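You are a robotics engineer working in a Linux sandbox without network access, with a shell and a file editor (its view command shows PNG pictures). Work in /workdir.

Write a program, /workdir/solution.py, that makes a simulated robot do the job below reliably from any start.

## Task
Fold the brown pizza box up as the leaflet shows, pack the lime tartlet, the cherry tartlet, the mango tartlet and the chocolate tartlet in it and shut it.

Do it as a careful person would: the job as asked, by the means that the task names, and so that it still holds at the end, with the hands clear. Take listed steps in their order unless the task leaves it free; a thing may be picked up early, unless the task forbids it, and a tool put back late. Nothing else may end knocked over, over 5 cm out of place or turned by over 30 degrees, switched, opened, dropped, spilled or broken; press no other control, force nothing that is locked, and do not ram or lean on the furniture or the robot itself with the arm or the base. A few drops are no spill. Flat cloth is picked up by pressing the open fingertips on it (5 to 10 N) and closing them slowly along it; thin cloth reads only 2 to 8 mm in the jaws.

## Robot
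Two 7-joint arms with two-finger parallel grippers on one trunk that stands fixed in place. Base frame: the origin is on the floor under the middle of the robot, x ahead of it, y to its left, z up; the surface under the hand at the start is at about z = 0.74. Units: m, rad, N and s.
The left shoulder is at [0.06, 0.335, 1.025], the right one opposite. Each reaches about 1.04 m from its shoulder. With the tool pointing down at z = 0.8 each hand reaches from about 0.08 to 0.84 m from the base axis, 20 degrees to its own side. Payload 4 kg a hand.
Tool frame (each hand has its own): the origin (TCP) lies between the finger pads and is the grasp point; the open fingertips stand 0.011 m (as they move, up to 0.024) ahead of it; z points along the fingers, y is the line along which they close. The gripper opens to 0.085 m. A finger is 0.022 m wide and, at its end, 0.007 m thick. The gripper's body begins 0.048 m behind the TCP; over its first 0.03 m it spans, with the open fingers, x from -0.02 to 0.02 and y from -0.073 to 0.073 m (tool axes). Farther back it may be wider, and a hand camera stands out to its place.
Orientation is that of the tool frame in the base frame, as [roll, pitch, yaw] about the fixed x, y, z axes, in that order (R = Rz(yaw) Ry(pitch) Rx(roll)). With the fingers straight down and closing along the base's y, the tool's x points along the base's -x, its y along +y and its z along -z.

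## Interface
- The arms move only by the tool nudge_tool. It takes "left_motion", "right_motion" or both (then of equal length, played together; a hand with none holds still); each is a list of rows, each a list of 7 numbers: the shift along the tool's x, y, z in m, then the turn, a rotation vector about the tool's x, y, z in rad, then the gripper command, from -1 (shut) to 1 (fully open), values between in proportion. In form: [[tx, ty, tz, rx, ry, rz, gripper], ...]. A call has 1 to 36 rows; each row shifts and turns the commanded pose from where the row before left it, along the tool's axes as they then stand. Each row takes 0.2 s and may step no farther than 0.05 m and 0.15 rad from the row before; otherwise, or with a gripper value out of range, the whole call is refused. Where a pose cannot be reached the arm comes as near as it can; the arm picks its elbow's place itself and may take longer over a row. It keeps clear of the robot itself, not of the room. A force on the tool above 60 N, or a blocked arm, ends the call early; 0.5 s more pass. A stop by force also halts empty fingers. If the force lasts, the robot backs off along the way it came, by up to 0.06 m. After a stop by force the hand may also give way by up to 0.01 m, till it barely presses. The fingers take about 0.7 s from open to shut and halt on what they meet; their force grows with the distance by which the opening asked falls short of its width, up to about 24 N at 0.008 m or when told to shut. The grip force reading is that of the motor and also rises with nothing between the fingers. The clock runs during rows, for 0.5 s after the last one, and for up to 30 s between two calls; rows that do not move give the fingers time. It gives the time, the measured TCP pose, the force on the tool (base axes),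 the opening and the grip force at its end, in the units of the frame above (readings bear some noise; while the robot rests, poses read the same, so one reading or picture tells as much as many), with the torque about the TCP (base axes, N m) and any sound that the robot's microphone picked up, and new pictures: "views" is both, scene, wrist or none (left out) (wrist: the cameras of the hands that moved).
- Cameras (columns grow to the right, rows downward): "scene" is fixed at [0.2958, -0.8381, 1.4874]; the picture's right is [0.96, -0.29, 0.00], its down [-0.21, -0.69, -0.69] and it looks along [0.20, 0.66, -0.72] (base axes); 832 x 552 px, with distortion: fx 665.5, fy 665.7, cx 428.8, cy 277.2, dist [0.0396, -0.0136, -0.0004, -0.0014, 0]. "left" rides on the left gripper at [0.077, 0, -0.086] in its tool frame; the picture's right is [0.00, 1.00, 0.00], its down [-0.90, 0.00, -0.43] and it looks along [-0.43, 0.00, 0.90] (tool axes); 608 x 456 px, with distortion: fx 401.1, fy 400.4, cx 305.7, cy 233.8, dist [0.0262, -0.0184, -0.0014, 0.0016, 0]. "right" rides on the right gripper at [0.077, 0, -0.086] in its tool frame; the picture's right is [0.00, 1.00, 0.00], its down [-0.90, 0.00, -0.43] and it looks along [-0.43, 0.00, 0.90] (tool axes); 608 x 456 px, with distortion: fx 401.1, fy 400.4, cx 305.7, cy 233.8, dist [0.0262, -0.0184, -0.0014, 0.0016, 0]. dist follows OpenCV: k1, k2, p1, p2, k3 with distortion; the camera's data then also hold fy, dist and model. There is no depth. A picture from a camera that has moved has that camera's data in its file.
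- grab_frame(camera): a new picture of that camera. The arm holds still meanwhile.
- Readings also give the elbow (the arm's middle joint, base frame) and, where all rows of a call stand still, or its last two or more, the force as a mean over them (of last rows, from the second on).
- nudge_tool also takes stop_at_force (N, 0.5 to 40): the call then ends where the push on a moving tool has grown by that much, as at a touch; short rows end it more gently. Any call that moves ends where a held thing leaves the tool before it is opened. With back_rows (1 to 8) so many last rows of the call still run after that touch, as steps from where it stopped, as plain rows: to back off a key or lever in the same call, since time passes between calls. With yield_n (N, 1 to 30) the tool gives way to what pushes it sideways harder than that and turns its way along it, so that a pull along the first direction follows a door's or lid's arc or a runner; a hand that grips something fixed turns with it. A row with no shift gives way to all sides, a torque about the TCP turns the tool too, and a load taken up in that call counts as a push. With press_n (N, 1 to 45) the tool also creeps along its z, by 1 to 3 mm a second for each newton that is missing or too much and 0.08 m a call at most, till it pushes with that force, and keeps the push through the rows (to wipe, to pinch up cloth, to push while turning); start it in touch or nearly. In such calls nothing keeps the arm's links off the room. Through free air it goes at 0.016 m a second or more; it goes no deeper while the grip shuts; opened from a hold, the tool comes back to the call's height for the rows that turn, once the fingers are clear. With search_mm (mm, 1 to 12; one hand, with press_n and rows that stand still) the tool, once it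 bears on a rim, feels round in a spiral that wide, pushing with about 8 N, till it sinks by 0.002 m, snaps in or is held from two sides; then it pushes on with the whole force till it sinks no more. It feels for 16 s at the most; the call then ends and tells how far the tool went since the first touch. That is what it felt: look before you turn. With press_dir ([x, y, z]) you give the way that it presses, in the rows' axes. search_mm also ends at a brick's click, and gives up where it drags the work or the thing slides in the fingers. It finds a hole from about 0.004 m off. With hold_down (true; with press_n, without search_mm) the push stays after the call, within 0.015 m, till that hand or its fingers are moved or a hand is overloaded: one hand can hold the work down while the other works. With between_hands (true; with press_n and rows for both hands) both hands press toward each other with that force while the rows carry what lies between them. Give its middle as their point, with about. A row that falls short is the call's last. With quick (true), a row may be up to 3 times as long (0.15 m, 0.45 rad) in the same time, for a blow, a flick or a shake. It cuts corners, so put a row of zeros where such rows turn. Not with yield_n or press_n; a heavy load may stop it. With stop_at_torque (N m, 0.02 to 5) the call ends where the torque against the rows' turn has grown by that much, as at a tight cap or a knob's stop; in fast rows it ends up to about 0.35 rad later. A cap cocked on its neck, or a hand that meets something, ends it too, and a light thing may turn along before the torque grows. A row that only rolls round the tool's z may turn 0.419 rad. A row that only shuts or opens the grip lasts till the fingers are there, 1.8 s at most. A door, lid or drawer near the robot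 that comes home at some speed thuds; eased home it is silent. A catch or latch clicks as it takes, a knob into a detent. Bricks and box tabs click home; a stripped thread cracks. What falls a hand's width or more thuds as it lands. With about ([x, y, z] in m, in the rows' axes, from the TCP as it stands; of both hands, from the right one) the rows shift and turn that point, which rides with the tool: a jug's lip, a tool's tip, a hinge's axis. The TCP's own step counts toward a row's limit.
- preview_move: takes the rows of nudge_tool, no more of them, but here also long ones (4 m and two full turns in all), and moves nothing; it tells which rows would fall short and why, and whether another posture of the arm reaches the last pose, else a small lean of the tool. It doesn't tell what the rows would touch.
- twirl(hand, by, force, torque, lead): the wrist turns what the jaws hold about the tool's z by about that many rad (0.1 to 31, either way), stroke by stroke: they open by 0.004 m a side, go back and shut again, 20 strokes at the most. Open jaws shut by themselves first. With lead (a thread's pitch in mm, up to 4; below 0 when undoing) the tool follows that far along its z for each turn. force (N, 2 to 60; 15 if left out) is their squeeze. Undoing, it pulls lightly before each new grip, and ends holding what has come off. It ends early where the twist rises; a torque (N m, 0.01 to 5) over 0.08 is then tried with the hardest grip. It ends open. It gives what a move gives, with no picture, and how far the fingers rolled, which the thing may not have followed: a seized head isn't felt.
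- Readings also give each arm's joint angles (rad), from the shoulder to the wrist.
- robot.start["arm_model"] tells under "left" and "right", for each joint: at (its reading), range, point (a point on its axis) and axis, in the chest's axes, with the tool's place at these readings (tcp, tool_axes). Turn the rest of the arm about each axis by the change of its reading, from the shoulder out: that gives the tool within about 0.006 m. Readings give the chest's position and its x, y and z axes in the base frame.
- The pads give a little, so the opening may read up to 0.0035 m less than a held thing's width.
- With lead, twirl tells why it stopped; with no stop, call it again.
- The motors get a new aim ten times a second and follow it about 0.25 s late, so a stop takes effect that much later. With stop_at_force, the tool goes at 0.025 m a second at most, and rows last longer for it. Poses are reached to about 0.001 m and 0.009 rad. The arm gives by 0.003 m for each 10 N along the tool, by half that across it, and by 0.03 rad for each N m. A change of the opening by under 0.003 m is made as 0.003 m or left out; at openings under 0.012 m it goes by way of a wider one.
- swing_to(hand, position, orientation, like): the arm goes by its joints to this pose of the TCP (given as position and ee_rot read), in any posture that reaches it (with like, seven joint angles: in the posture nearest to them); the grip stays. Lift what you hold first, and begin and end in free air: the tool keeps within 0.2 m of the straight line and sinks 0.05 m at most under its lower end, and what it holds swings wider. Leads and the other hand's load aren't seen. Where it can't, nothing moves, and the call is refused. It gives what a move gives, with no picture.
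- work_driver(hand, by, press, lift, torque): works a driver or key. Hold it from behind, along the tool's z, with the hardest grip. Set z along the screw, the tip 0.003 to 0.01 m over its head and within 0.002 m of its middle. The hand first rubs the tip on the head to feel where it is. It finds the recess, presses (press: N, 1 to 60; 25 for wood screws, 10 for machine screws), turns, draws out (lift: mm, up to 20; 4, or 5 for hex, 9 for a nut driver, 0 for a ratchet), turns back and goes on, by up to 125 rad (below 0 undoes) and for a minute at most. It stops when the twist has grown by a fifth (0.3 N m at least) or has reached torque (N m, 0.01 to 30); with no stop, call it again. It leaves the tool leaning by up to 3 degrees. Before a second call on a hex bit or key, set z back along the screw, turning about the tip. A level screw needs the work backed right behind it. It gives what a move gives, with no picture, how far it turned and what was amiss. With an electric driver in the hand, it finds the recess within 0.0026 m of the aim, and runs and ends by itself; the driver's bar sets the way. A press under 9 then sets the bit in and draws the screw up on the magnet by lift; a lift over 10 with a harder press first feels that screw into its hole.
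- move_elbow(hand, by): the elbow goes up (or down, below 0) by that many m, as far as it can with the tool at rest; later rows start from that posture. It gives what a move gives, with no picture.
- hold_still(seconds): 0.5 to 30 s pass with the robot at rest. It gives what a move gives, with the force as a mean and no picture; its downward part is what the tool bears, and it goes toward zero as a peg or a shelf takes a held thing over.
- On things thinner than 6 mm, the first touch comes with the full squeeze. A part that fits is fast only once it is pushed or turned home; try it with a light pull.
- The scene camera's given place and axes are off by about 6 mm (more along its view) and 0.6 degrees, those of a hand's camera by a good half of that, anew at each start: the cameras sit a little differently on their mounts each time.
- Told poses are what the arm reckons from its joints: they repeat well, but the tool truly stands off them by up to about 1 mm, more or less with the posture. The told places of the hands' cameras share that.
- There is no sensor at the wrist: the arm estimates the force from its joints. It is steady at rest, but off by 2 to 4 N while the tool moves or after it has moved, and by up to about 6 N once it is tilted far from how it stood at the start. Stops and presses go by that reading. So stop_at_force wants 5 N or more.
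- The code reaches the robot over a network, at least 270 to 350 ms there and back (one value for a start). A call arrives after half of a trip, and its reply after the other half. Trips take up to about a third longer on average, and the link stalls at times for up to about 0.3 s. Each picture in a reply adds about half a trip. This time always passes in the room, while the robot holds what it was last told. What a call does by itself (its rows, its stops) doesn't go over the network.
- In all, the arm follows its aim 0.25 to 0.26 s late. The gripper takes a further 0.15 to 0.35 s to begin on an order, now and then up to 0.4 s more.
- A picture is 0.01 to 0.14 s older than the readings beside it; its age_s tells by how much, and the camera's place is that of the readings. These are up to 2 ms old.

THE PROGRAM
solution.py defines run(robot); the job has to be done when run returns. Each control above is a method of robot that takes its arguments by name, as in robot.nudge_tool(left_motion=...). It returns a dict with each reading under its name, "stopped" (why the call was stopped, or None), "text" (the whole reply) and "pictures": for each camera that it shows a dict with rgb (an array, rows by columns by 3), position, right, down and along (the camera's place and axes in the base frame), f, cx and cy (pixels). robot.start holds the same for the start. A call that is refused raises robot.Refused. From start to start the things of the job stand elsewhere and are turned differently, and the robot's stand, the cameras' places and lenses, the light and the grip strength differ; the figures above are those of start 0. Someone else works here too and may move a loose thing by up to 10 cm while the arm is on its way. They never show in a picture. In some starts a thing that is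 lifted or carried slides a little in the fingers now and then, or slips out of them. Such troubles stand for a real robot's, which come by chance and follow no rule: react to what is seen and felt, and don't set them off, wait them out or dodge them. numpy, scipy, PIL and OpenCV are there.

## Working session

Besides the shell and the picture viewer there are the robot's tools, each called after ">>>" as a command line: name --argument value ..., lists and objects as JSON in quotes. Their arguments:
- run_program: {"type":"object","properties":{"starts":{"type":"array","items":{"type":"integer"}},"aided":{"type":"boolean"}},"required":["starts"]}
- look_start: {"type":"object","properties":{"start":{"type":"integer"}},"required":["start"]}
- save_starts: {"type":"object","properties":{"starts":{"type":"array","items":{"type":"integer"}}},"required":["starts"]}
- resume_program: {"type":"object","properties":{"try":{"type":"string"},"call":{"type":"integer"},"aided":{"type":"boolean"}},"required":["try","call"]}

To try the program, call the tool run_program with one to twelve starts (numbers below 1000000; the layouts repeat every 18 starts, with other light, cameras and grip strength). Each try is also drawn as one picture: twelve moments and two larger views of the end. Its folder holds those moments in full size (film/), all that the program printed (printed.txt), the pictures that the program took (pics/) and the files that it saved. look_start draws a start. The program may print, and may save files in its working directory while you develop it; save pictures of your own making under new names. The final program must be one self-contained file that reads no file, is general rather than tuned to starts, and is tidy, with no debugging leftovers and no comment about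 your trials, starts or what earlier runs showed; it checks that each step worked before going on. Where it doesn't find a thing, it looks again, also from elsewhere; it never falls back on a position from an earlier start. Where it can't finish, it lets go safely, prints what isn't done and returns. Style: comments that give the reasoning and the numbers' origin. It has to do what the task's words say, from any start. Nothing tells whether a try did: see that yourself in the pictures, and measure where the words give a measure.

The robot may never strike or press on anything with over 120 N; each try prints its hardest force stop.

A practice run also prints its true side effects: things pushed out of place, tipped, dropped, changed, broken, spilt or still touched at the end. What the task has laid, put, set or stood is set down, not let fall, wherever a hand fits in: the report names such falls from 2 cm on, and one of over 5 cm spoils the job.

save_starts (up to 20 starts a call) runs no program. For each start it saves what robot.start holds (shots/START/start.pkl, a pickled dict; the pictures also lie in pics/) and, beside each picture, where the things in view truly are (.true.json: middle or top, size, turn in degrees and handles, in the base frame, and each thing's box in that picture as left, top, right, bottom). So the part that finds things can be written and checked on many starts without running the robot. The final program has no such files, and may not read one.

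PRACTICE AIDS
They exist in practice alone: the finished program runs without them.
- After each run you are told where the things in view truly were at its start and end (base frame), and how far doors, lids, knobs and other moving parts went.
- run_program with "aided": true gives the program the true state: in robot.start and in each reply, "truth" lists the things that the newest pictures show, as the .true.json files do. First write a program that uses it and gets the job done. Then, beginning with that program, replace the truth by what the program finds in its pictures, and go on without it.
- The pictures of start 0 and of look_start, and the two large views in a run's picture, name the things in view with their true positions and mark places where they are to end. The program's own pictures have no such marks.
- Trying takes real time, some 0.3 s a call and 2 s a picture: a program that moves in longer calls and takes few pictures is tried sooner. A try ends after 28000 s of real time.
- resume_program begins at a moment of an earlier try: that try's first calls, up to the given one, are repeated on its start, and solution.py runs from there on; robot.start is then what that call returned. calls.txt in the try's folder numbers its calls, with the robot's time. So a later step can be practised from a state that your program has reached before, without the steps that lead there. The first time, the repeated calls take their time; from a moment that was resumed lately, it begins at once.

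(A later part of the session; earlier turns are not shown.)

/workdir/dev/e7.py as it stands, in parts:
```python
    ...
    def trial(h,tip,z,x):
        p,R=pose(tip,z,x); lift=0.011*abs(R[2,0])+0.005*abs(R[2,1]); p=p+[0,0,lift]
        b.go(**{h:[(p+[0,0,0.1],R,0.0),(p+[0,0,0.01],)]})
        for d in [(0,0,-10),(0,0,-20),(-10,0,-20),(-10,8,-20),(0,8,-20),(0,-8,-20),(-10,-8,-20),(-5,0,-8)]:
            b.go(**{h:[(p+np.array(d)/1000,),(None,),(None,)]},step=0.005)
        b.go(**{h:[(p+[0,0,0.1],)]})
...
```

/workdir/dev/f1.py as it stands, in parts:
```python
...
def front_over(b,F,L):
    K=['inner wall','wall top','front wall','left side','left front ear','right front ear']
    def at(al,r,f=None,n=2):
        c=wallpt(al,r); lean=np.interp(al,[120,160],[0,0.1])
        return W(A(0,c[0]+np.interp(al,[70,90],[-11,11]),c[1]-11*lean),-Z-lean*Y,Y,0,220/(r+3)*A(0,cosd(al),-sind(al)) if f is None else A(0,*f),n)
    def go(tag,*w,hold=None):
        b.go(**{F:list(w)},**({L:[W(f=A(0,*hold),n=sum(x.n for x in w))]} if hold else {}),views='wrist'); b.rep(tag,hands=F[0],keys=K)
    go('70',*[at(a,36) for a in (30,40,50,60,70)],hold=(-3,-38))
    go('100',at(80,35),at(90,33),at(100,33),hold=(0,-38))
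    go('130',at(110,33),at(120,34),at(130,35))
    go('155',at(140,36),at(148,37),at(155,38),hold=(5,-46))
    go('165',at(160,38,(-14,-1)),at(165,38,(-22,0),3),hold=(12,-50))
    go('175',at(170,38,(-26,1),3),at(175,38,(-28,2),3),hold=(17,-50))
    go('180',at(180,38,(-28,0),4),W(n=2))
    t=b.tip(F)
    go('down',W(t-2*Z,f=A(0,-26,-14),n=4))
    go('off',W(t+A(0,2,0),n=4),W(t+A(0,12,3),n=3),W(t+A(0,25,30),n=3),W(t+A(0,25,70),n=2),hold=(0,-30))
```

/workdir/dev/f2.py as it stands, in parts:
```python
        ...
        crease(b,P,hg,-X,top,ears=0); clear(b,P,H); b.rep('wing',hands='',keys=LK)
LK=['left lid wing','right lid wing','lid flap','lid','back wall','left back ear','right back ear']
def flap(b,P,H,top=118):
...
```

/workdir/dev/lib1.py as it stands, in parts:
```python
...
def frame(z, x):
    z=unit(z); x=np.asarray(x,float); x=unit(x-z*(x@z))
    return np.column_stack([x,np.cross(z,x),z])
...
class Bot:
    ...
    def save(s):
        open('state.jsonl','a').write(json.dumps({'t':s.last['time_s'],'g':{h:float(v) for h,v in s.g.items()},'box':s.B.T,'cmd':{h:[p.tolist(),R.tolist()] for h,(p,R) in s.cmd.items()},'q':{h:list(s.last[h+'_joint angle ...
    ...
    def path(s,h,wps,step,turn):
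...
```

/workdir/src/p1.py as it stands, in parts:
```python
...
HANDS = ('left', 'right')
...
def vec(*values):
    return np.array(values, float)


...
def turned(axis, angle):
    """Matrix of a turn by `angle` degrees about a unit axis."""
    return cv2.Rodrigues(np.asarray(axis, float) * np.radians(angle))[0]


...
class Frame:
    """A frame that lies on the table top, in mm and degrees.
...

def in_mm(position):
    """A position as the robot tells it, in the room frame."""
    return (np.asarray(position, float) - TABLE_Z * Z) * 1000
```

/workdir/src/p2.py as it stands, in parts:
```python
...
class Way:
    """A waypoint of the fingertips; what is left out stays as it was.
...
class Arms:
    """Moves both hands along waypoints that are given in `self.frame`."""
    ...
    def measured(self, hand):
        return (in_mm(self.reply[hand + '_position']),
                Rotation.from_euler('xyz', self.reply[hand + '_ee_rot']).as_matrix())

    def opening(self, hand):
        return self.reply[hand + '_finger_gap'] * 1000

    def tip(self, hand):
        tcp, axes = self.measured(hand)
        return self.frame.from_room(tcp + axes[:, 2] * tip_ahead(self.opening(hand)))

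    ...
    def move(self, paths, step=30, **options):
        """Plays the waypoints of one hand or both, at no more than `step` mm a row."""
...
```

View /tmp/m1.png

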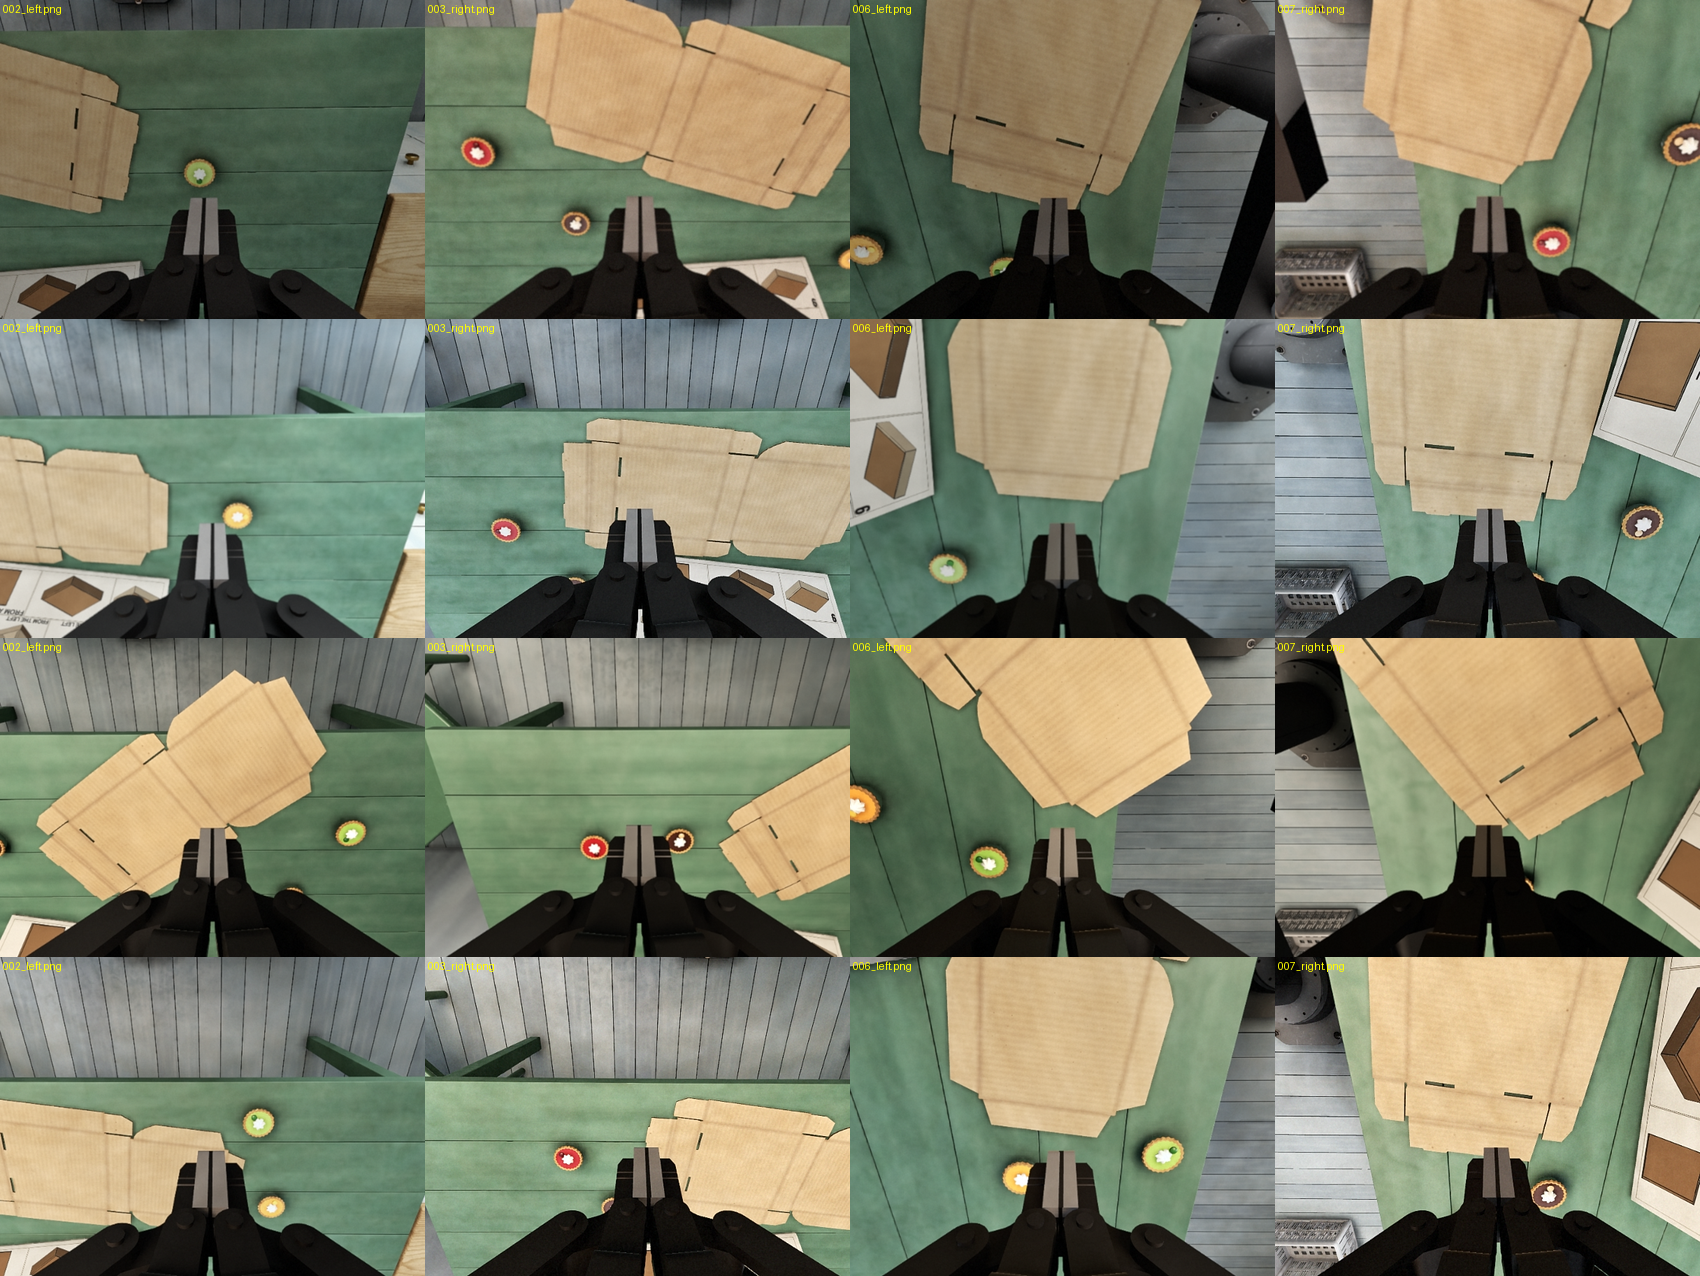

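```bash
cd /workdir; cat > src/p3.py <<'E'

# --------------------------------------------------------------------------- the box

# The box frame has its origin in the middle of the floor, y toward the lid and x away from the robot.
# All sizes were measured on the flat blank, in mm.
CARD = 2.5              # thickness
MID = 1.3               # height of the creases' axes


def mirrored(half):
    return half + [(-x, y) for x, y in reversed(half)]


# name: (parent, a point of the crease, direction from the crease to the free edge, outline on the flat blank)
PANELS = {
    'floor': (None, (0, 0), Y, mirrored([(91.4, -96.6), (91.4, 96.8)])),
    'front': ('floor', (0, -96.6), -Y, mirrored([(93, -96.6), (93, -139.5)])),
    'top': ('front', (0, -139.5), -Y, mirrored([(89, -139.5), (89, -146.4)])),
    'inner': ('top', (0, -146.4), -Y, mirrored([(88.5, -146.4), (85.7, -188), (68, -188), (66, -191),
                                                (35, -191), (33, -188)])),
    'back': ('floor', (0, 96.8), Y, mirrored([(91.4, 96.8), (91.4, 139.8)])),
    'lid': ('back', (0, 139.8), Y, mirrored([(88, 139.8), (88, 322.7)])),
    'flap': ('lid', (0, 322.7), Y, mirrored([(82.5, 322.7), (71, 357.7)])),
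}
SIDES = {-1: 'near', 1: 'far'}
for sign, word in SIDES.items():
    for name, parent, crease, out, outline in (
            ('side', 'floor', (91.4, 0), sign * X, [(91.4, -93.3), (134.7, -93.3), (134.7, 93.3), (91.4, 93.3)]),
            ('front ear', word + ' side', (0, -93.3), -Y,
             [(94.5, -93.3), (132.7, -93.3), (132.7, -131), (122.5, -150), (94.5, -150)]),
            ('back ear', word + ' side', (0, 93.3), Y,
             [(94.5, 93.3), (132.7, 93.3), (132.7, 123.5), (123.5, 143.3), (94.5, 143.3)]),
            ('wing', 'lid', (87, 0), sign * X,
             [(87, 144), (100, 150), (114, 165), (122.5, 184), (122.5, 302.5), (87, 315.5)])):
        PANELS[word + ' ' + name] = (parent, (sign * crease[0], crease[1]), out, [(sign * x, y) for x, y in outline])


class Box:
    """Where the box lies (a Frame) and how far each crease is folded (degrees)."""

    def __init__(self, frame, folds=None):
        self.frame, self.folds = frame, dict(folds or dict.fromkeys(PANELS, 0.0))

    def values(self, names):
        return np.r_[self.frame.pose, [self.folds[name] for name in names]]

    def with_values(self, names, values):
        return Box(Frame(*values[:3], self.frame.hand), {**self.folds, **dict(zip(names, values[3:]))})

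    def corners(self):
        """For each panel its corners in the room: [outer or inner face, corner, xyz]."""
        placed, corners = {None: (self.frame.axes, self.frame.origin)}, []
        for name, (parent, crease, out, outline) in PANELS.items():
            (turn, shift), pivot = placed[parent], vec(*crease, MID)
            fold = turned(vec(out[1], -out[0], 0), self.folds[name])
            turn, shift = placed[name] = turn @ fold, shift + turn @ (pivot - fold @ pivot)
            corners.append(np.array([[(x, y, z) for x, y in outline] for z in (0, CARD)]) @ turn.T + shift)
        return corners


# --------------------------------------------------------------------------- pictures

# What a hand's own shut fingers hide of its picture (px), with a margin for the camera's mounting.
OWN_FINGERS = np.array([(-40, 470), (120, 372), (225, 362), (236, 268), (262, 255), (345, 255), (372, 268),
                        (385, 362), (490, 372), (650, 470)])


class Picture:
    """A picture with its camera, sorted into card, table and the rest."""

    def __init__(self, data, mount):
        self.data, self.mount = data, mount
        self.rgb = cv2.GaussianBlur(np.asarray(data['rgb'], np.float32), (0, 0), 0.7)
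        self.position = in_mm(data['position'])
        self.axes = np.column_stack([data['right'], data['down'], data['along']])
        self.clear = cv2.fillPoly(np.ones(self.rgb.shape[:2], np.uint8), [OWN_FINGERS], 0) > 0
        # Ratios of colours don't depend on the light's strength, and taking the green table as the
        # reference removes the colour cast: card is then about 0.5 warm, grey and white things 0.2.
        red, green, blue = np.moveaxis(np.log(self.rgb + 12), 2, 0)
        self.table = (green - red > 0.08) & (green - blue > 0.02) & self.clear
        warmth = red - (green + blue) / 2
        self.warmth = warmth - (np.median(warmth[self.table]) if self.table.any() else -0.2)
        self.card = self.warmth > 0.33

    def project(self, points, mount=None):
        """Pixels of room points. `mount` is the camera's true shift (mm) and turn (mrad) in its told axes."""
        mount = self.mount if mount is None else mount
        seen = ((points - self.position) @ self.axes - mount[:3]) @ cv2.Rodrigues(mount[3:] / 1000)[0]
        # Far outside the view the lens's polynomial turns back on itself, hence the limits.
        x, y = np.moveaxis(np.clip(seen[..., :2] / np.maximum(seen[..., 2:], 10), -30, 30), -1, 0)
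        k1, k2, p1, p2, _ = self.data['dist']
        square = np.minimum(x * x + y * y, 1.2)
        scale = 1 + k1 * square + k2 * square ** 2 + 2 * (p1 * np.clip(y, -1, 1) + p2 * np.clip(x, -1, 1))
        return np.stack([self.data['f'] * (x * scale + p2 * square) + self.data['cx'],
                         self.data['fy'] * (y * scale + p1 * square) + self.data['cy']], -1)

    def at(self, layer, pixels):
        """Values of a layer at a table of pixels; 0 outside the picture."""
        return cv2.remap(layer.astype(np.float32), pixels.astype(np.float32), None, cv2.INTER_LINEAR)

    def silhouette(self, corners):
        mask = np.zeros(self.card.shape, np.uint8)
        pixels = np.rint(self.project(np.concatenate(corners, 1)) * 16).astype(np.int32)
        for panel in np.split(pixels, np.cumsum([panel.shape[1] for panel in corners])[:-1], 1):
            cv2.fillPoly(mask, [panel[0]], 1, shift=4)
            cv2.fillPoly(mask, [panel[1]], 1, shift=4)
        return mask


def overlap(pictures, box):
    """Pixels of card that the box's silhouette covers, less the other pixels that it covers."""
    corners, score = box.corners(), 0
    for picture in pictures:
        covered = (picture.silhouette(corners) > 0) & picture.clear
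        score += 2 * np.count_nonzero(covered & picture.card) - np.count_nonzero(covered)
    return score


def climb(pictures, box, names=(), stride=16):
    """Coarse fit: shifts and turns the box, and folds the named creases, while the overlap grows."""
    values, best = box.values(names), overlap(pictures, box)
    scales = np.r_[1, 1, 0.3, np.ones(len(names))]
    while stride >= 2:
        before = best
        for change in np.vstack([np.diag(scales), -np.diag(scales)]) * stride:
            score = overlap(pictures, box.with_values(names, values + change))
            if score > best:
                values, best = values + change, score
        stride /= 2 if best == before else 1
    return box.with_values(names, values), best


def rim(box):
    """Points every 7 mm along all panels' edges, [face, point, xyz], and each one's edge and panel."""
    points, along, panels = [], [], []
    for (name, (_, _, _, outline)), corners in zip(PANELS.items(), box.corners()):
        for first in range(len(outline)):
            start, edge = corners[:, first - 1], corners[:, first] - corners[:, first - 1]
            count = int(np.linalg.norm(np.subtract(outline[first], outline[first - 1])) / 7)
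            points.append(start[:, None] + edge[:, None] * (np.arange(count)[:, None] + 0.5) / max(count, 1))
            along += [edge[0] / np.linalg.norm(edge[0])] * count
            panels += [name] * count
    return np.concatenate(points, 1), np.array(along), np.array(panels)


def match_edges(picture, box, reach):
    """Looks for the card's edge across the box's silhouette, up to `reach` px to either side.

    Returns the rim points that should be seen, their faces and normals, and where along each normal
    the edge was found (nan for nowhere).
    """
    points, along, _ = rim(box)
    pixels = picture.project(points)
    normal = (picture.project(points[0] + along) - pixels[0]) @ [[0, 1], [-1, 0]]
    normal /= np.linalg.norm(normal, axis=1, keepdims=True) + 1e-9
    across = lambda middle, steps: middle[:, None] + normal[:, None] * steps[:, None]
    covered = picture.at(picture.silhouette(box.corners()), across(pixels.mean(0), vec(-6, -3.5, 3.5, 6))) > 0.5
    normal[covered[:, 2]] *= -1
    face = (np.sum((pixels[1] - pixels[0]) * normal, 1) > 0).astype(int)
    pixels = pixels[face, np.arange(len(face))]
    steps = np.arange(-reach - 5, reach + 6.0)
    profile = across(pixels, steps)
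    index = np.flatnonzero((covered[:, 0] == covered[:, 1]) & (covered[:, 2] == covered[:, 3])
                           & (covered[:, 1] != covered[:, 2]) & (picture.at(picture.clear, profile).min(1) > 0.99))
    found = np.full(len(index), np.nan)
    cards, colours = picture.at(picture.card, profile) > 0.5, picture.at(picture.rgb, profile)
    for row, (card, colour) in enumerate(zip(cards[index], colours[index])):
        ends = [i for i in np.flatnonzero(card[4:-5] & ~card[5:-4]) + 4
                if card[i - 3:i].all() and not card[i + 1:i + 5].any()]
        if ends:
            # The edge lies where the blend from the card's colour to the background's is half done.
            i = min(ends, key=lambda end: abs(steps[end]))
            blend = colour[i - 2:i + 5] @ vec(1, -0.5, -0.5)
            share = np.clip((blend[1:-1] - blend[-1]) / max(blend[0] - blend[-1], 1), 0, 1)
            found[row] = steps[i] - 1.5 + share.sum() + pixels[index[row]] @ normal[index[row]]
    return index, face[index], normal[index], found


def refine(pictures, box, names=(), calibrate=False):
    """Fine fit of the box's place and the named creases to the card's edges, by least squares.

    With `calibrate` the cameras' mounts are fitted too. Returns the box and the share of its
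    silhouette that was found within 2 px.
    """
    mounts = list({id(picture.mount): picture.mount for picture in pictures}.values()) if calibrate else []
    count = 3 + len(names)
    values = np.concatenate([box.values(names), *mounts])
    expected = np.r_[values[:count], np.zeros(6 * len(mounts))]
    # How far each value may well be off; the mounts' 3.5 mm and 6 mrad are the task's.
    spread = np.r_[20, 20, 5, np.full(len(names), 10), [3.5, 3.5, 3.5, 6, 6, 6] * len(mounts)]

    def misses(trial):
        points = rim(box.with_values(names, trial[:count]))[0]
        tried = {id(mount): part for mount, part in zip(mounts, trial[count:].reshape(-1, 6))}
        return np.concatenate([
            np.sum(picture.project(points[face, index], tried.get(id(picture.mount))) * normal, 1) - found
            for picture, (index, face, normal, found) in zip(pictures, matches)])

    for reach in (14, 8, 4, 4):
        matches = [match_edges(picture, box, reach) for picture in pictures]
        miss = misses(values)
        slopes = np.nan_to_num([(misses(values + change) - miss) / 0.05 for change in np.eye(len(values)) * 0.05])
        # Edges that are far off for this round count less: they belong to something else.
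        weights = np.nan_to_num(1 / (1 + (miss / (reach / 4)) ** 2))
        values = values - np.linalg.solve((slopes * weights) @ slopes.T + np.diag(spread ** -2.0),
                                          (slopes * weights) @ np.nan_to_num(miss) + (values - expected) / spread ** 2)
        box = box.with_values(names, values[:count])
        for mount, part in zip(mounts, values[count:].reshape(-1, 6)):
            mount[:] = part
    miss = misses(values)
    return box, np.count_nonzero(np.abs(miss) < 2) / max(len(miss), 40)


def search_blank(pictures):
    """Finds the flat blank anywhere on the table, with its lid to either side."""
    flat = [Box(Frame(x, y, yaw, hand)) for x in range(400, 800, 50) for y in range(-300, 301, 60)
            for yaw in range(-60, 61, 30) for hand in (1, -1)]
    flat.sort(key=lambda box: -overlap(pictures, box))
    starts = [box for hand in (1, -1) for box in [box for box in flat if box.frame.hand == hand][:2]]
    return max((climb(pictures, box) for box in starts), key=lambda result: result[1])[0]

E
cat > dev/v.py <<'E'
import sys,json,time,glob
sys.path.insert(0,'/workdir/dev')
exec(''.join(open(f'/workdir/src/p{i}.py').read() for i in (1,2,3)))
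from PIL import Image
np.set_printoptions(precision=1,suppress=True,linewidth=170)
def load(p,mount=None):
    c=json.load(open(p[:-4]+'.json')); c['rgb']=np.array(Image.open(p).convert('RGB')); return Picture(c,np.zeros(6) if mount is None else mount)
def draw(p,box,reach=4):
    im=np.array(p.data['rgb']).copy(); im[~p.clear]//=2
    pts=rim(box)[0]; index,face,normal,found=match_edges(p,box,reach); px=p.project(pts[face,index]); e=found-np.sum(px*normal,1)
    for q,n,d in zip(px,normal,e):
        c=(255,0,0) if not abs(d)<2 else (0,0,255)
        cv2.circle(im,tuple(np.rint(q*16).astype(int)),20,c,-1,cv2.LINE_AA,4)
        if np.isfinite(d): cv2.line(im,tuple(np.rint(q*16).astype(int)),tuple(np.rint((q+n*d*10)*16).astype(int)),(255,255,255),1,cv2.LINE_AA,4)
    return im
def sheet(ims,cols,out,sc=1):
    while len(ims)%cols: ims.append(np.zeros_like(ims[0]))
    im=np.vstack([np.hstack(ims[i:i+cols]) for i in range(0,len(ims),cols)]); Image.fromarray(cv2.resize(im,None,fx=sc,fy=sc,interpolation=cv2.INTER_AREA)).save(out)
def true_pose(T):
    # panel centres along the box's axis give the yaw more finely than the rounded figure
    c=in_mm(T['box']['centre']); yaw=T['box']['yaw']
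    if 'lid flap' in T and 'inner wall' in T and abs(T['lid flap']['now'])<1 and abs(T['inner wall']['now'])<1:
        d=in_mm(T['lid flap']['pivot'])-in_mm(T['inner wall']['pivot']); yaw=np.degrees(np.arctan2(-d[0],d[1]))
    return vec(c[0],c[1],(yaw+90)%180-90)
E
cat > /tmp/a.py <<'E'
exec(open('/workdir/dev/v.py').read())
ims=[]
for s in (0,3,5,15,16):
    d=f'/workdir/runs/061_start{s}/'; M={h:np.zeros(6) for h in HANDS}
    P=[load(d+'pics/'+n+'.png',M[n[4:]]) for n in ('002_left','003_right','006_left','007_right')]
    t=time.time(); b=search_blank(P[:2]); t1=time.time()-t
    tp=true_pose(json.load(open(d+'T.json')))
    print(s,tp,'coarse',b.frame.pose-tp,b.frame.hand,round(t1,1),[round(float(np.median(p.warmth[p.silhouette(b.corners())>0])),2) for p in P])
    b1,q=refine(P,b); print('   plain',b1.frame.pose-tp,round(q,2))
    t=time.time(); b2,q=refine(P,b1,calibrate=True); print('   calib',b2.frame.pose-tp,round(q,2),M,round(time.time()-t,1))
    for k in ([2],[3],[2,3]): b3,q=refine([P[i] for i in k],b2); print('     ',k,b3.frame.pose-tp,round(q,2),end='')
    print()
    if s in (3,15): ims+=[draw(p,b2) for p in P]
sheet(ims,4,'/tmp/m1.png',0.8)
E
python3 /tmp/a.py
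```

```text
0 [473.  -71.  -16.6] coarse [ 5.  -5.  -1.4] -1 2.4 [0.41, 0.42, 0.45, 0.4]
   plain [ 4.6 -4.3 -1.1] 0.45
   calib [ 1.  -2.  -0.1] 1.0 {'left': array([ 3.9, -0.7,  5.7,  8.1,  1.5,  7.7]), 'right': array([ 1.5, -1.4,  1.7, -2.8, -3.7,  4.5])} 0.6
      [2] [ 1.  -2.  -0.1] 1.0      [3] [ 0.7 -1.9 -0. ] 1.0      [2, 3] [ 1.  -2.  -0.1] 1.0
3 [ 575.  -197.    -5.4] coarse [-3.  -1.  -0.6] 1 2.4 [0.38, 0.37, 0.38, 0.38]
   plain [-3.3 -0.7 -0.4] 0.42
   calib [-2.   1.1  0. ] 0.99 {'left': array([ 0.5, -4.7, -1.4,  1.5,  0.4,  4.4]), 'right': array([-0.5,  0.3,  1.1, -7. ,  4.3, -4.1])} 0.5
      [2] [-1.7  1.1  0.1] 1.0      [3] [-2.   1.2 -0. ] 0.97      [2, 3] [-2.   1.1  0. ] 0.98
5 [601.  109.   35.7] coarse [-1.   3.  -0.9] 1 2.9 [0.41, 0.37, 0.42, 0.39]
   plain [ 0.5  2.8 -0. ] 0.46
   calib [ 0.   2.8 -0.1] 0.98 {'left': array([ 0.5,  0.9, -5.8, -1.2,  0.2,  2.4]), 'right': array([ 1.2,  1.3, -2. , -8.3, -1.5,  1.9])} 0.6
      [2] [ 0.2  2.8 -0. ] 0.98      [3] [-0.1  2.9 -0.1] 0.97      [2, 3] [ 0.   2.8 -0.1] 0.98
15 [645. -53.  -8.] coarse [5.  3.  0.8] 1 3.2 [0.37, 0.32, 0.4, 0.33]
   plain [ 2.3 -1.3  0.5] 0.4
   calib [ 3.6 -0.5  0.7] 0.54 {'left': array([ -0.5,   1.4,   5.8,   2.1,   2. , -10.3]), 'right': array([ 0.3,  1.5, -7.3, -0.2,  3.6,  0.6])} 0.6
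      [2] [ 3.5 -0.5  0.7] 0.99      [3] [ 5.5  6.1 -0.2] 0.13      [2, 3] [ 3.5 -0.5  0.7] 0.54
16 [542. -37. -16.] coarse [ 4.   5.  -0.8] 1 3.1 [0.44, 0.38, 0.45, 0.41]
   plain [ 4.2  3.6 -0.3] 0.62
   calib [ 1.2  1.3 -0.1] 0.97 {'left': array([ 2.8, -1.2,  0.9,  2.7,  2.9, -3.3]), 'right': array([-1.1,  0.3, -2.9, -5.1, -6.2,  5.5])} 0.6
      [2] [ 1.1  1.2 -0.1] 1.0      [3] [ 1.2  1.5 -0.2] 1.0      [2, 3] [ 1.1  1.3 -0.1] 1.0
```

```bash
cd /workdir; cat > /tmp/b.py <<'E'
exec(open('/workdir/dev/v.py').read())
ims=[]
for s in (0,3,5,15):
    d=f'/workdir/runs/061_start{s}/'
    for n in ('002_left','003_right','006_left','007_right'):
        p=load(d+'pics/'+n+'.png'); 
        w=np.clip((p.warmth+0.1)/0.7*255,0,255).astype(np.uint8); im=cv2.applyColorMap(w,cv2.COLORMAP_TURBO)[...,::-1].copy()
        cv2.polylines(im,[OWN_FINGERS],True,(255,255,255)); ims.append(im)
bar=cv2.applyColorMap(np.tile(np.linspace(0,255,560).astype(np.uint8),(20,1)),cv2.COLORMAP_TURBO)[...,::-1].copy(); bar[:,::80]=255; ims[0][:20,:560]=bar
sheet(ims,4,'/tmp/m2.png',0.6)
E
python3 /tmp/b.py
```

```text
(no output)
```

View /tmp/m2.png

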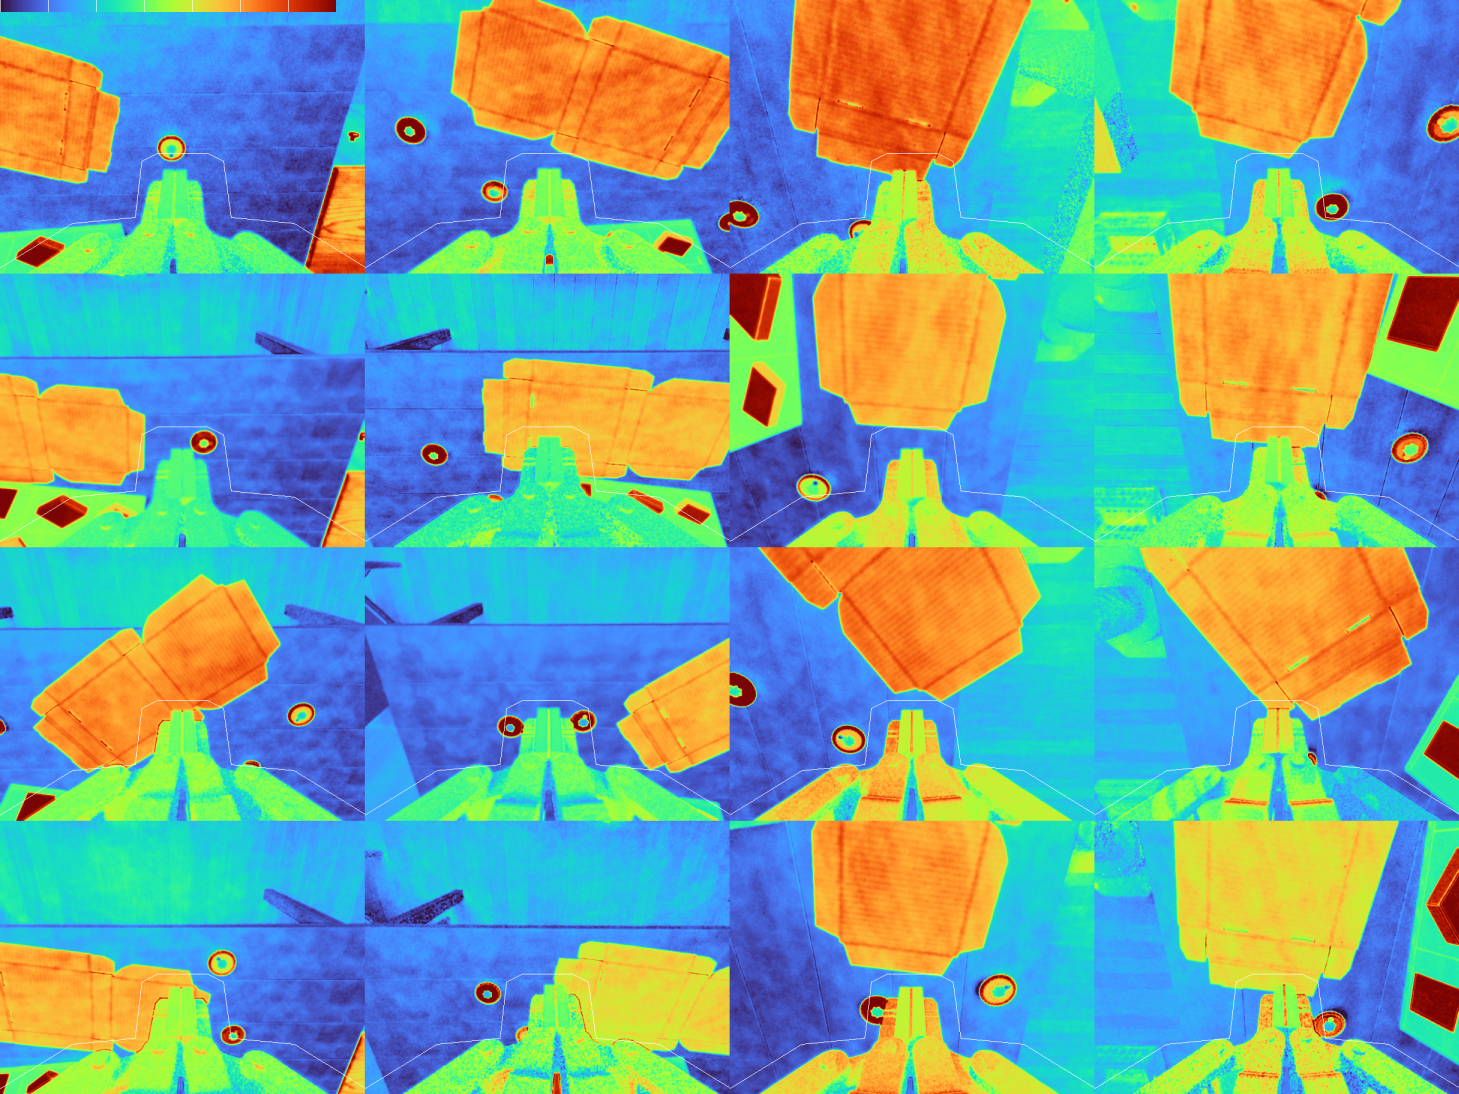

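```bash
cd /workdir; cat > /tmp/b.py <<'E'
exec(open('/workdir/dev/v.py').read())
np.set_printoptions(precision=2)
for s in (0,3,5,15,16):
    d=f'/workdir/runs/061_start{s}/'; tp=true_pose(json.load(open(d+'T.json'))); b=Box(Frame(*tp,-1 if s==0 else 1))
    for n in ('002_left','003_right','006_left','007_right'):
        p=load(d+'pics/'+n+'.png'); m=p.silhouette(b.corners()); ins=(cv2.erode(m,np.ones((25,25)))>0)&p.clear; out=(cv2.dilate(m,np.ones((25,25)))==0)&p.clear
        L=np.log(p.rgb+12); paper=out&~p.table&(p.rgb.min(2)>0.62*np.median(p.rgb[ins][:,0]))&(p.rgb[...,0]/p.rgb[...,2]<1.3)&(p.warmth>0.17)
        o=f'{s} {n} card{np.median(p.rgb[ins],0)} tab{np.median(p.rgb[p.table],0)} '
        for g in (0.5,0.25,0):
            w=L[...,0]-g*L[...,1]-(1-g)*L[...,2]; w=w-np.median(w[p.table]); c=np.median(w[ins])
            o+=f' | {c:.2f} lo{np.percentile(w[ins],2)/c:.2f} t{np.percentile(w[p.table],99)/c:.2f} p{np.percentile(w[paper],75)/c if paper.sum()>500 else 0:.2f}'
        print(o)
E
python3 /tmp/b.py
```

```text
0 002_left card[137.12 117.27  86.62] tab[66.1  86.62 68.2 ]  | 0.41 lo0.92 t0.25 p0.47 | 0.43 lo0.91 t0.25 p0.37 | 0.44 lo0.90 t0.26 p0.28
0 003_right card[203.3  164.32 117.79] tab[103.79 127.65  98.75]  | 0.43 lo0.91 t0.20 p0.46 | 0.45 lo0.90 t0.21 p0.36 | 0.46 lo0.88 t0.21 p0.27
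0 006_left card[143.86 121.85  89.14] tab[59.99 80.89 64.64]  | 0.45 lo0.90 t0.31 p0.47 | 0.47 lo0.88 t0.31 p0.36 | 0.50 lo0.87 t0.32 p0.26
0 007_right card[216.25 178.15 130.  ] tab[107.16 132.41 103.07]  | 0.40 lo0.92 t0.23 p0.00 | 0.42 lo0.90 t0.24 p0.00 | 0.44 lo0.89 t0.26 p0.00
3 002_left card[207.81 187.89 152.85] tab[115.2  154.47 132.23]  | 0.39 lo0.94 t0.27 p0.62 | 0.40 lo0.93 t0.28 p0.55 | 0.41 lo0.92 t0.29 p0.48
3 003_right card[198.59 180.29 148.43] tab[111.98 148.7  128.81]  | 0.37 lo0.93 t0.35 p0.57 | 0.39 lo0.91 t0.36 p0.48 | 0.40 lo0.90 t0.38 p0.39
3 006_left card[186.86 168.49 135.14] tab[ 87.22 119.62 101.23]  | 0.39 lo0.93 t0.50 p0.56 | 0.39 lo0.91 t0.51 p0.47 | 0.40 lo0.89 t0.54 p0.37
3 007_right card[200.31 182.65 150.13] tab[110.3  147.92 129.34]  | 0.39 lo0.90 t0.44 p0.59 | 0.40 lo0.88 t0.46 p0.50 | 0.42 lo0.86 t0.47 p0.42
5 002_left card[225.58 189.55 135.01] tab[ 90.89 116.56  87.44]  | 0.41 lo0.91 t0.29 p0.46 | 0.43 lo0.89 t0.30 p0.35 | 0.44 lo0.87 t0.31 p0.24
5 003_right card[223.47 185.86 130.68] tab[125.83 152.49 113.43]  | 0.38 lo0.92 t0.11 p0.00 | 0.39 lo0.90 t0.09 p0.00 | 0.41 lo0.89 t0.08 p0.00
5 006_left card[227.5  191.98 137.5 ] tab[ 79.48 104.24  77.47]  | 0.42 lo0.90 t0.65 p0.00 | 0.43 lo0.88 t0.86 p0.00 | 0.44 lo0.86 t1.09 p0.00
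5 007_right card[214.92 176.59 122.28] tab[108.36 133.89  98.2 ]  | 0.40 lo0.89 t0.17 p0.46 | 0.41 lo0.87 t0.14 p0.36 | 0.43 lo0.85 t0.14 p0.26
15 002_left card[221.71 193.9  149.25] tab[103.54 134.38 107.59]  | 0.38 lo0.93 t0.38 p0.56 | 0.39 lo0.91 t0.41 p0.47 | 0.40 lo0.90 t0.44 p0.39
15 003_right card[234.7  203.44 154.67] tab[137.01 165.19 130.86]  | 0.33 lo0.89 t0.17 p0.00 | 0.33 lo0.87 t0.19 p0.00 | 0.34 lo0.85 t0.21 p0.00
15 006_left card[214.52 186.02 140.88] tab[106.12 138.68 113.05]  | 0.40 lo0.89 t0.41 p0.00 | 0.42 lo0.87 t0.44 p0.00 | 0.43 lo0.86 t0.46 p0.00
15 007_right card[234.2  202.6  153.91] tab[130.5  159.87 126.73]  | 0.33 lo0.91 t0.27 p0.56 | 0.34 lo0.89 t0.26 p0.47 | 0.34 lo0.87 t0.28 p0.37
16 002_left card[219.5  179.26 130.54] tab[ 97.61 122.95  97.62]  | 0.44 lo0.93 t0.23 p0.48 | 0.46 lo0.92 t0.22 p0.40 | 0.48 lo0.91 t0.22 p0.32
16 003_right card[211.34 172.2  124.6 ] tab[120.84 144.58 112.13]  | 0.38 lo0.89 t0.15 p0.49 | 0.40 lo0.87 t0.13 p0.39 | 0.41 lo0.86 t0.13 p0.31
16 006_left card[202.39 164.78 120.21] tab[ 80.91 104.9   84.64]  | 0.45 lo0.89 t0.29 p0.48 | 0.48 lo0.88 t0.28 p0.39 | 0.50 lo0.87 t0.27 p0.31
16 007_right card[212.16 173.48 125.51] tab[103.78 129.06 100.59]  | 0.41 lo0.92 t0.24 p0.49 | 0.43 lo0.90 t0.22 p0.40 | 0.45 lo0.89 t0.21 p0.32
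```

```bash
cd /workdir; python3 - <<'E'
s=open('src/p3.py').read()
a=s.index("        # Ratios of colours"); b=s.index("    def project")
s=s[:a]+'''        # Ratios of colours don't depend on the light's strength, and taking the green table as the zero
        # removes the colour cast. Card is then 0.33 to 0.5 warm; paper and the floor have under half of that.
        red, green, blue = np.moveaxis(np.log(self.rgb + 12), 2, 0)
        self.table = (green - red > 0.08) & (green - blue > 0.02) & self.clear
        self.warmth = red - blue - (np.median((red - blue)[self.table]) if self.table.any() else 0)
        warm = self.warmth[(self.warmth > 0.25) & self.clear]
        self.card = self.warmth > 0.68 * (min(np.median(warm), 0.5) if warm.size else 0.4)

'''+s[b:]
s=s.replace('''np.array([(-40, 470), (120, 372), (225, 362), (236, 268), (262, 255), (345, 255), (372, 268),
                        (385, 362), (490, 372), (650, 470)])''','''np.array([(-20, 456), (150, 340), (225, 340), (240, 282), (268, 266), (340, 266), (368, 282),
                        (383, 340), (458, 340), (628, 456)])''')
s=s.replace("vec(1, -0.5, -0.5)","vec(1, 0, -1)")
open('src/p3.py','w').write(s)
E
python3 /tmp/a.py
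```

```text
0 [473.  -71.  -16.6] coarse [ 5.  -5.  -1.4] -1 3.0 [0.44, 0.46, 0.49, 0.43]
   plain [ 4.4 -4.4 -1. ] 0.45
   calib [ 1. -2. -0.] 0.99 {'left': array([ 4.2,  0.1,  6.2, 10.2,  0.6,  7.1]), 'right': array([ 1.7, -1.9,  2.1, -3.8, -4. ,  3.9])} 0.7
      [2] [ 1.  -1.9 -0.1] 1.0      [3] [ 1. -2. -0.] 1.0      [2, 3] [ 1. -2. -0.] 1.0
3 [ 575.  -197.    -5.4] coarse [-5.  -1.  -0.6] 1 2.9 [0.41, 0.39, 0.4, 0.41]
   plain [-3.5 -0.9 -0.4] 0.44
   calib [-2.2  1.2  0. ] 0.99 {'left': array([ 1.5, -3.8, -0.1,  3.7, -1.7,  3.8]), 'right': array([-1.6,  1.2,  2.2, -4.9,  6.6, -3.7])} 0.7
      [2] [-2.2  1.4  0. ] 1.0      [3] [-2.2  1.   0. ] 0.99      [2, 3] [-2.2  1.2  0. ] 0.99
5 [601.  109.   35.7] coarse [-1.   1.  -0.9] 1 3.5 [0.43, 0.4, 0.44, 0.42]
   plain [1.3 1.8 0. ] 0.6
   calib [-0.2  2.3 -0.2] 0.98 {'left': array([ 0.5,  0. , -5.5, -2.8, -0.3,  3.4]), 'right': array([ 0.4,  2.8,  0. , -5.1,  1.1,  2.8])} 0.7
      [2] [ 0.1  2.4 -0.1] 1.0      [3] [-0.2  2.2 -0.2] 0.96      [2, 3] [-0.2  2.3 -0.2] 0.98
15 [645. -53.  -8.] coarse [ 1.  -1.   0.2] 1 3.6 [0.39, 0.33, 0.42, 0.34]
   plain [ 1.1 -0.3  0.3] 0.69
   calib [ 0.2 -0.6  0.2] 0.99 {'left': array([-0.6,  0.6,  6.4,  1.3,  2.5, -2.5]), 'right': array([-3.9,  0.5, -3.5, -3.3,  4.9, -7.9])} 0.7
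      [2] [ 0.4 -0.6  0.2] 1.0      [3] [ 0.2 -0.6  0.1] 0.99      [2, 3] [ 0.2 -0.5  0.2] 1.0
16 [542. -37. -16.] coarse [ 2.   3.  -1.4] 1 3.3 [0.47, 0.41, 0.48, 0.44]
   plain [ 4.1  3.3 -0.3] 0.63
   calib [ 1.2  1.  -0.1] 0.99 {'left': array([ 3.2, -1.5,  0.9,  2.5,  2.1, -4.3]), 'right': array([-1.3,  1.7, -1.8, -2.6, -6. ,  5.7])} 0.5
      [2] [ 1.3  0.9 -0.1] 1.0      [3] [ 1.2  1.  -0.1] 0.98      [2, 3] [ 1.2  1.  -0.1] 0.99
```

View /tmp/m1.png

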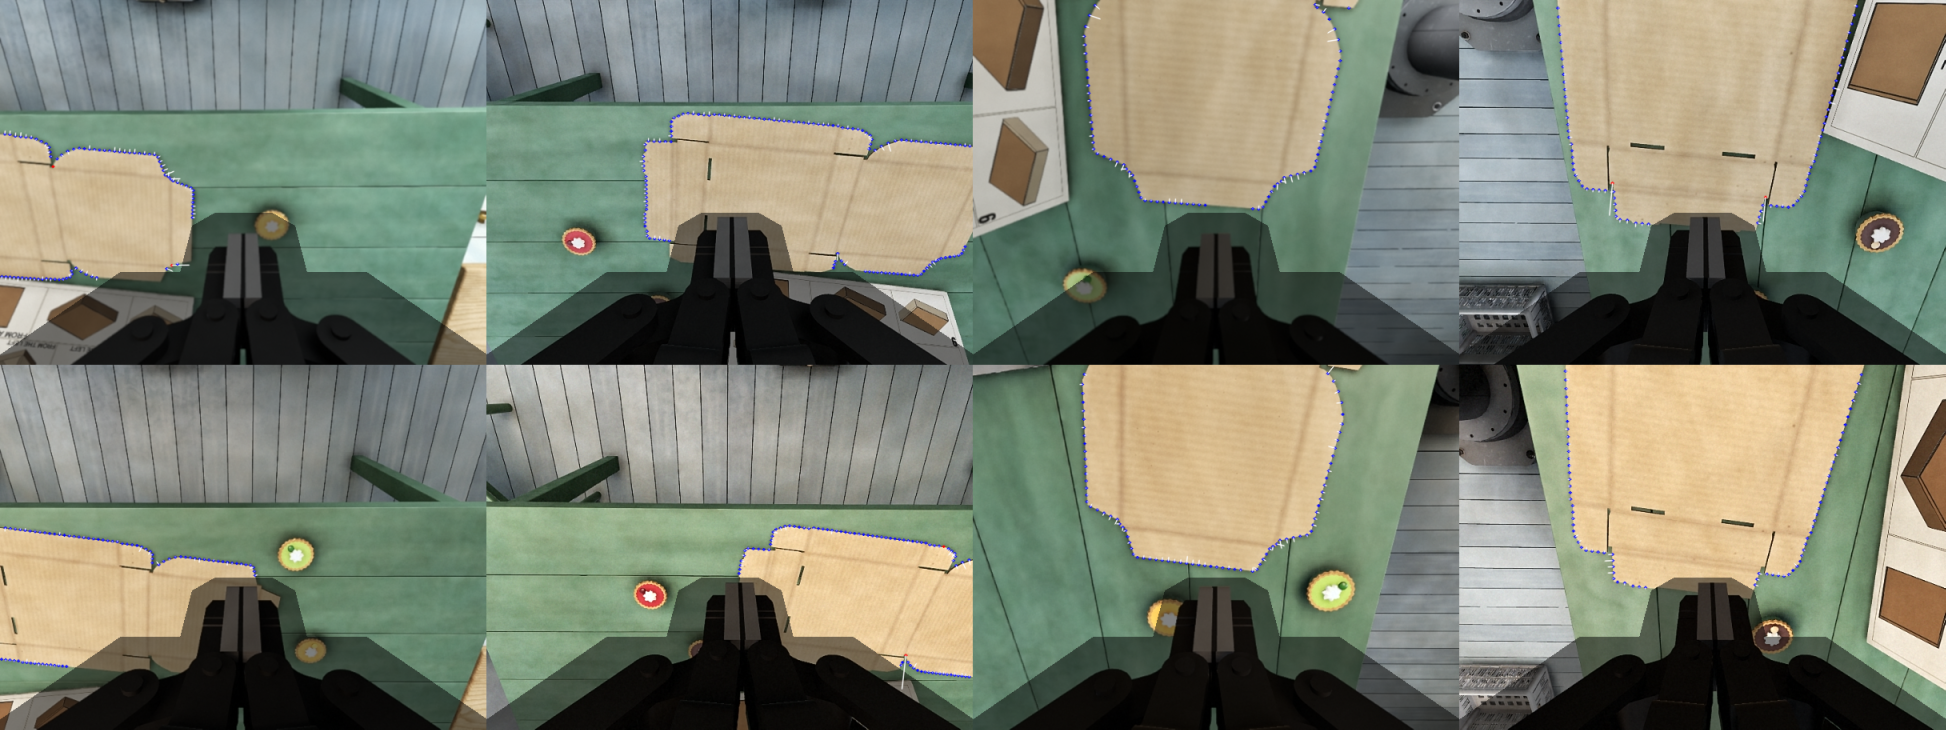

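```bash
cd /workdir; cat > src/t2.py <<'E'
np.set_printoptions(precision=1,suppress=True,linewidth=170)
def truth(res):
    t=res.get('truth') or []
    if isinstance(t,dict): t=t.get('things',t)
    return {x['name'].replace('brown pizza box','').strip() or 'box':x for x in t}
def run(robot):
    a=Arms(robot); T=truth(robot.start)
    for h,s in (('left',1),('right',-1)):
        a.reply=robot.swing_to(hand=h,position=[0.40,s*0.25,1.114],orientation=[np.pi,0,np.pi],like=[-0.35,0.3,-0.9,1.5,0.3,1.4,2.5]); a.aim[h]=a.goal[h]=a.measured(h); print(a.reply[h+'_joint angles'],a.reply['time_s'],a.reply['stopped'])
    c=in_mm(T['mango tartlet']['centre'])*vec(1,1,0)
    a.move({'left':[Way(c+vec(-50,0,200),-Z,-X,85),Way(c+vec(-40,0,75),vec(0.8,0,-0.6),Z-X),Way(rows=2)]},views='wrist')
    a.move({'left':[Way(c+vec(-40,0,100),-Z,X*-1),Way(c+vec(0,0,70)),Way(rows=2)]},views='wrist')
    for h,k,gaps in (('left','mango',(57,53)),('left','lime',(51,)),('right','cherry',(49,)),('right','chocolate',(46,))):
        c=in_mm(T[k+' tartlet']['centre'])*vec(1,1,0)
        a.move({h:[Way(c+70*Z,-Z,-X,85),Way(c+4*Z,gap=70),Way(rows=3)]})
        for g in gaps[-1:]:
            a.move({h:[Way(gap=g,rows=5)]}); o=a.opening(h),a.reply[h+'_grip_force']
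            try: a.move({h:[Way(c+19*Z,rows=3),Way(c+vec(0,15,19),rows=1),Way(c+vec(0,0,19),rows=1),Way(rows=3)]},views='wrist')
            except Trouble as e: print(e)
            t=truth(a.reply).get(k+' tartlet',{})
            print(k,g,o,a.opening(h),a.reply[h+'_grip_force'],a.tip(h)-c,t.get('centre'),t.get('tilt'),t.get('size'),[x for x in t if x not in('name','centre','size','yaw','tilt','foot_top_z','box')])
            a.move({h:[Way(c+4*Z,rows=3),Way(rows=2),Way(gap=70,rows=4)]})
        a.move({h:[Way(c+70*Z)]})
E
cat src/p1.py src/p2.py src/t2.py > solution.py
```

```text
(no output)
```

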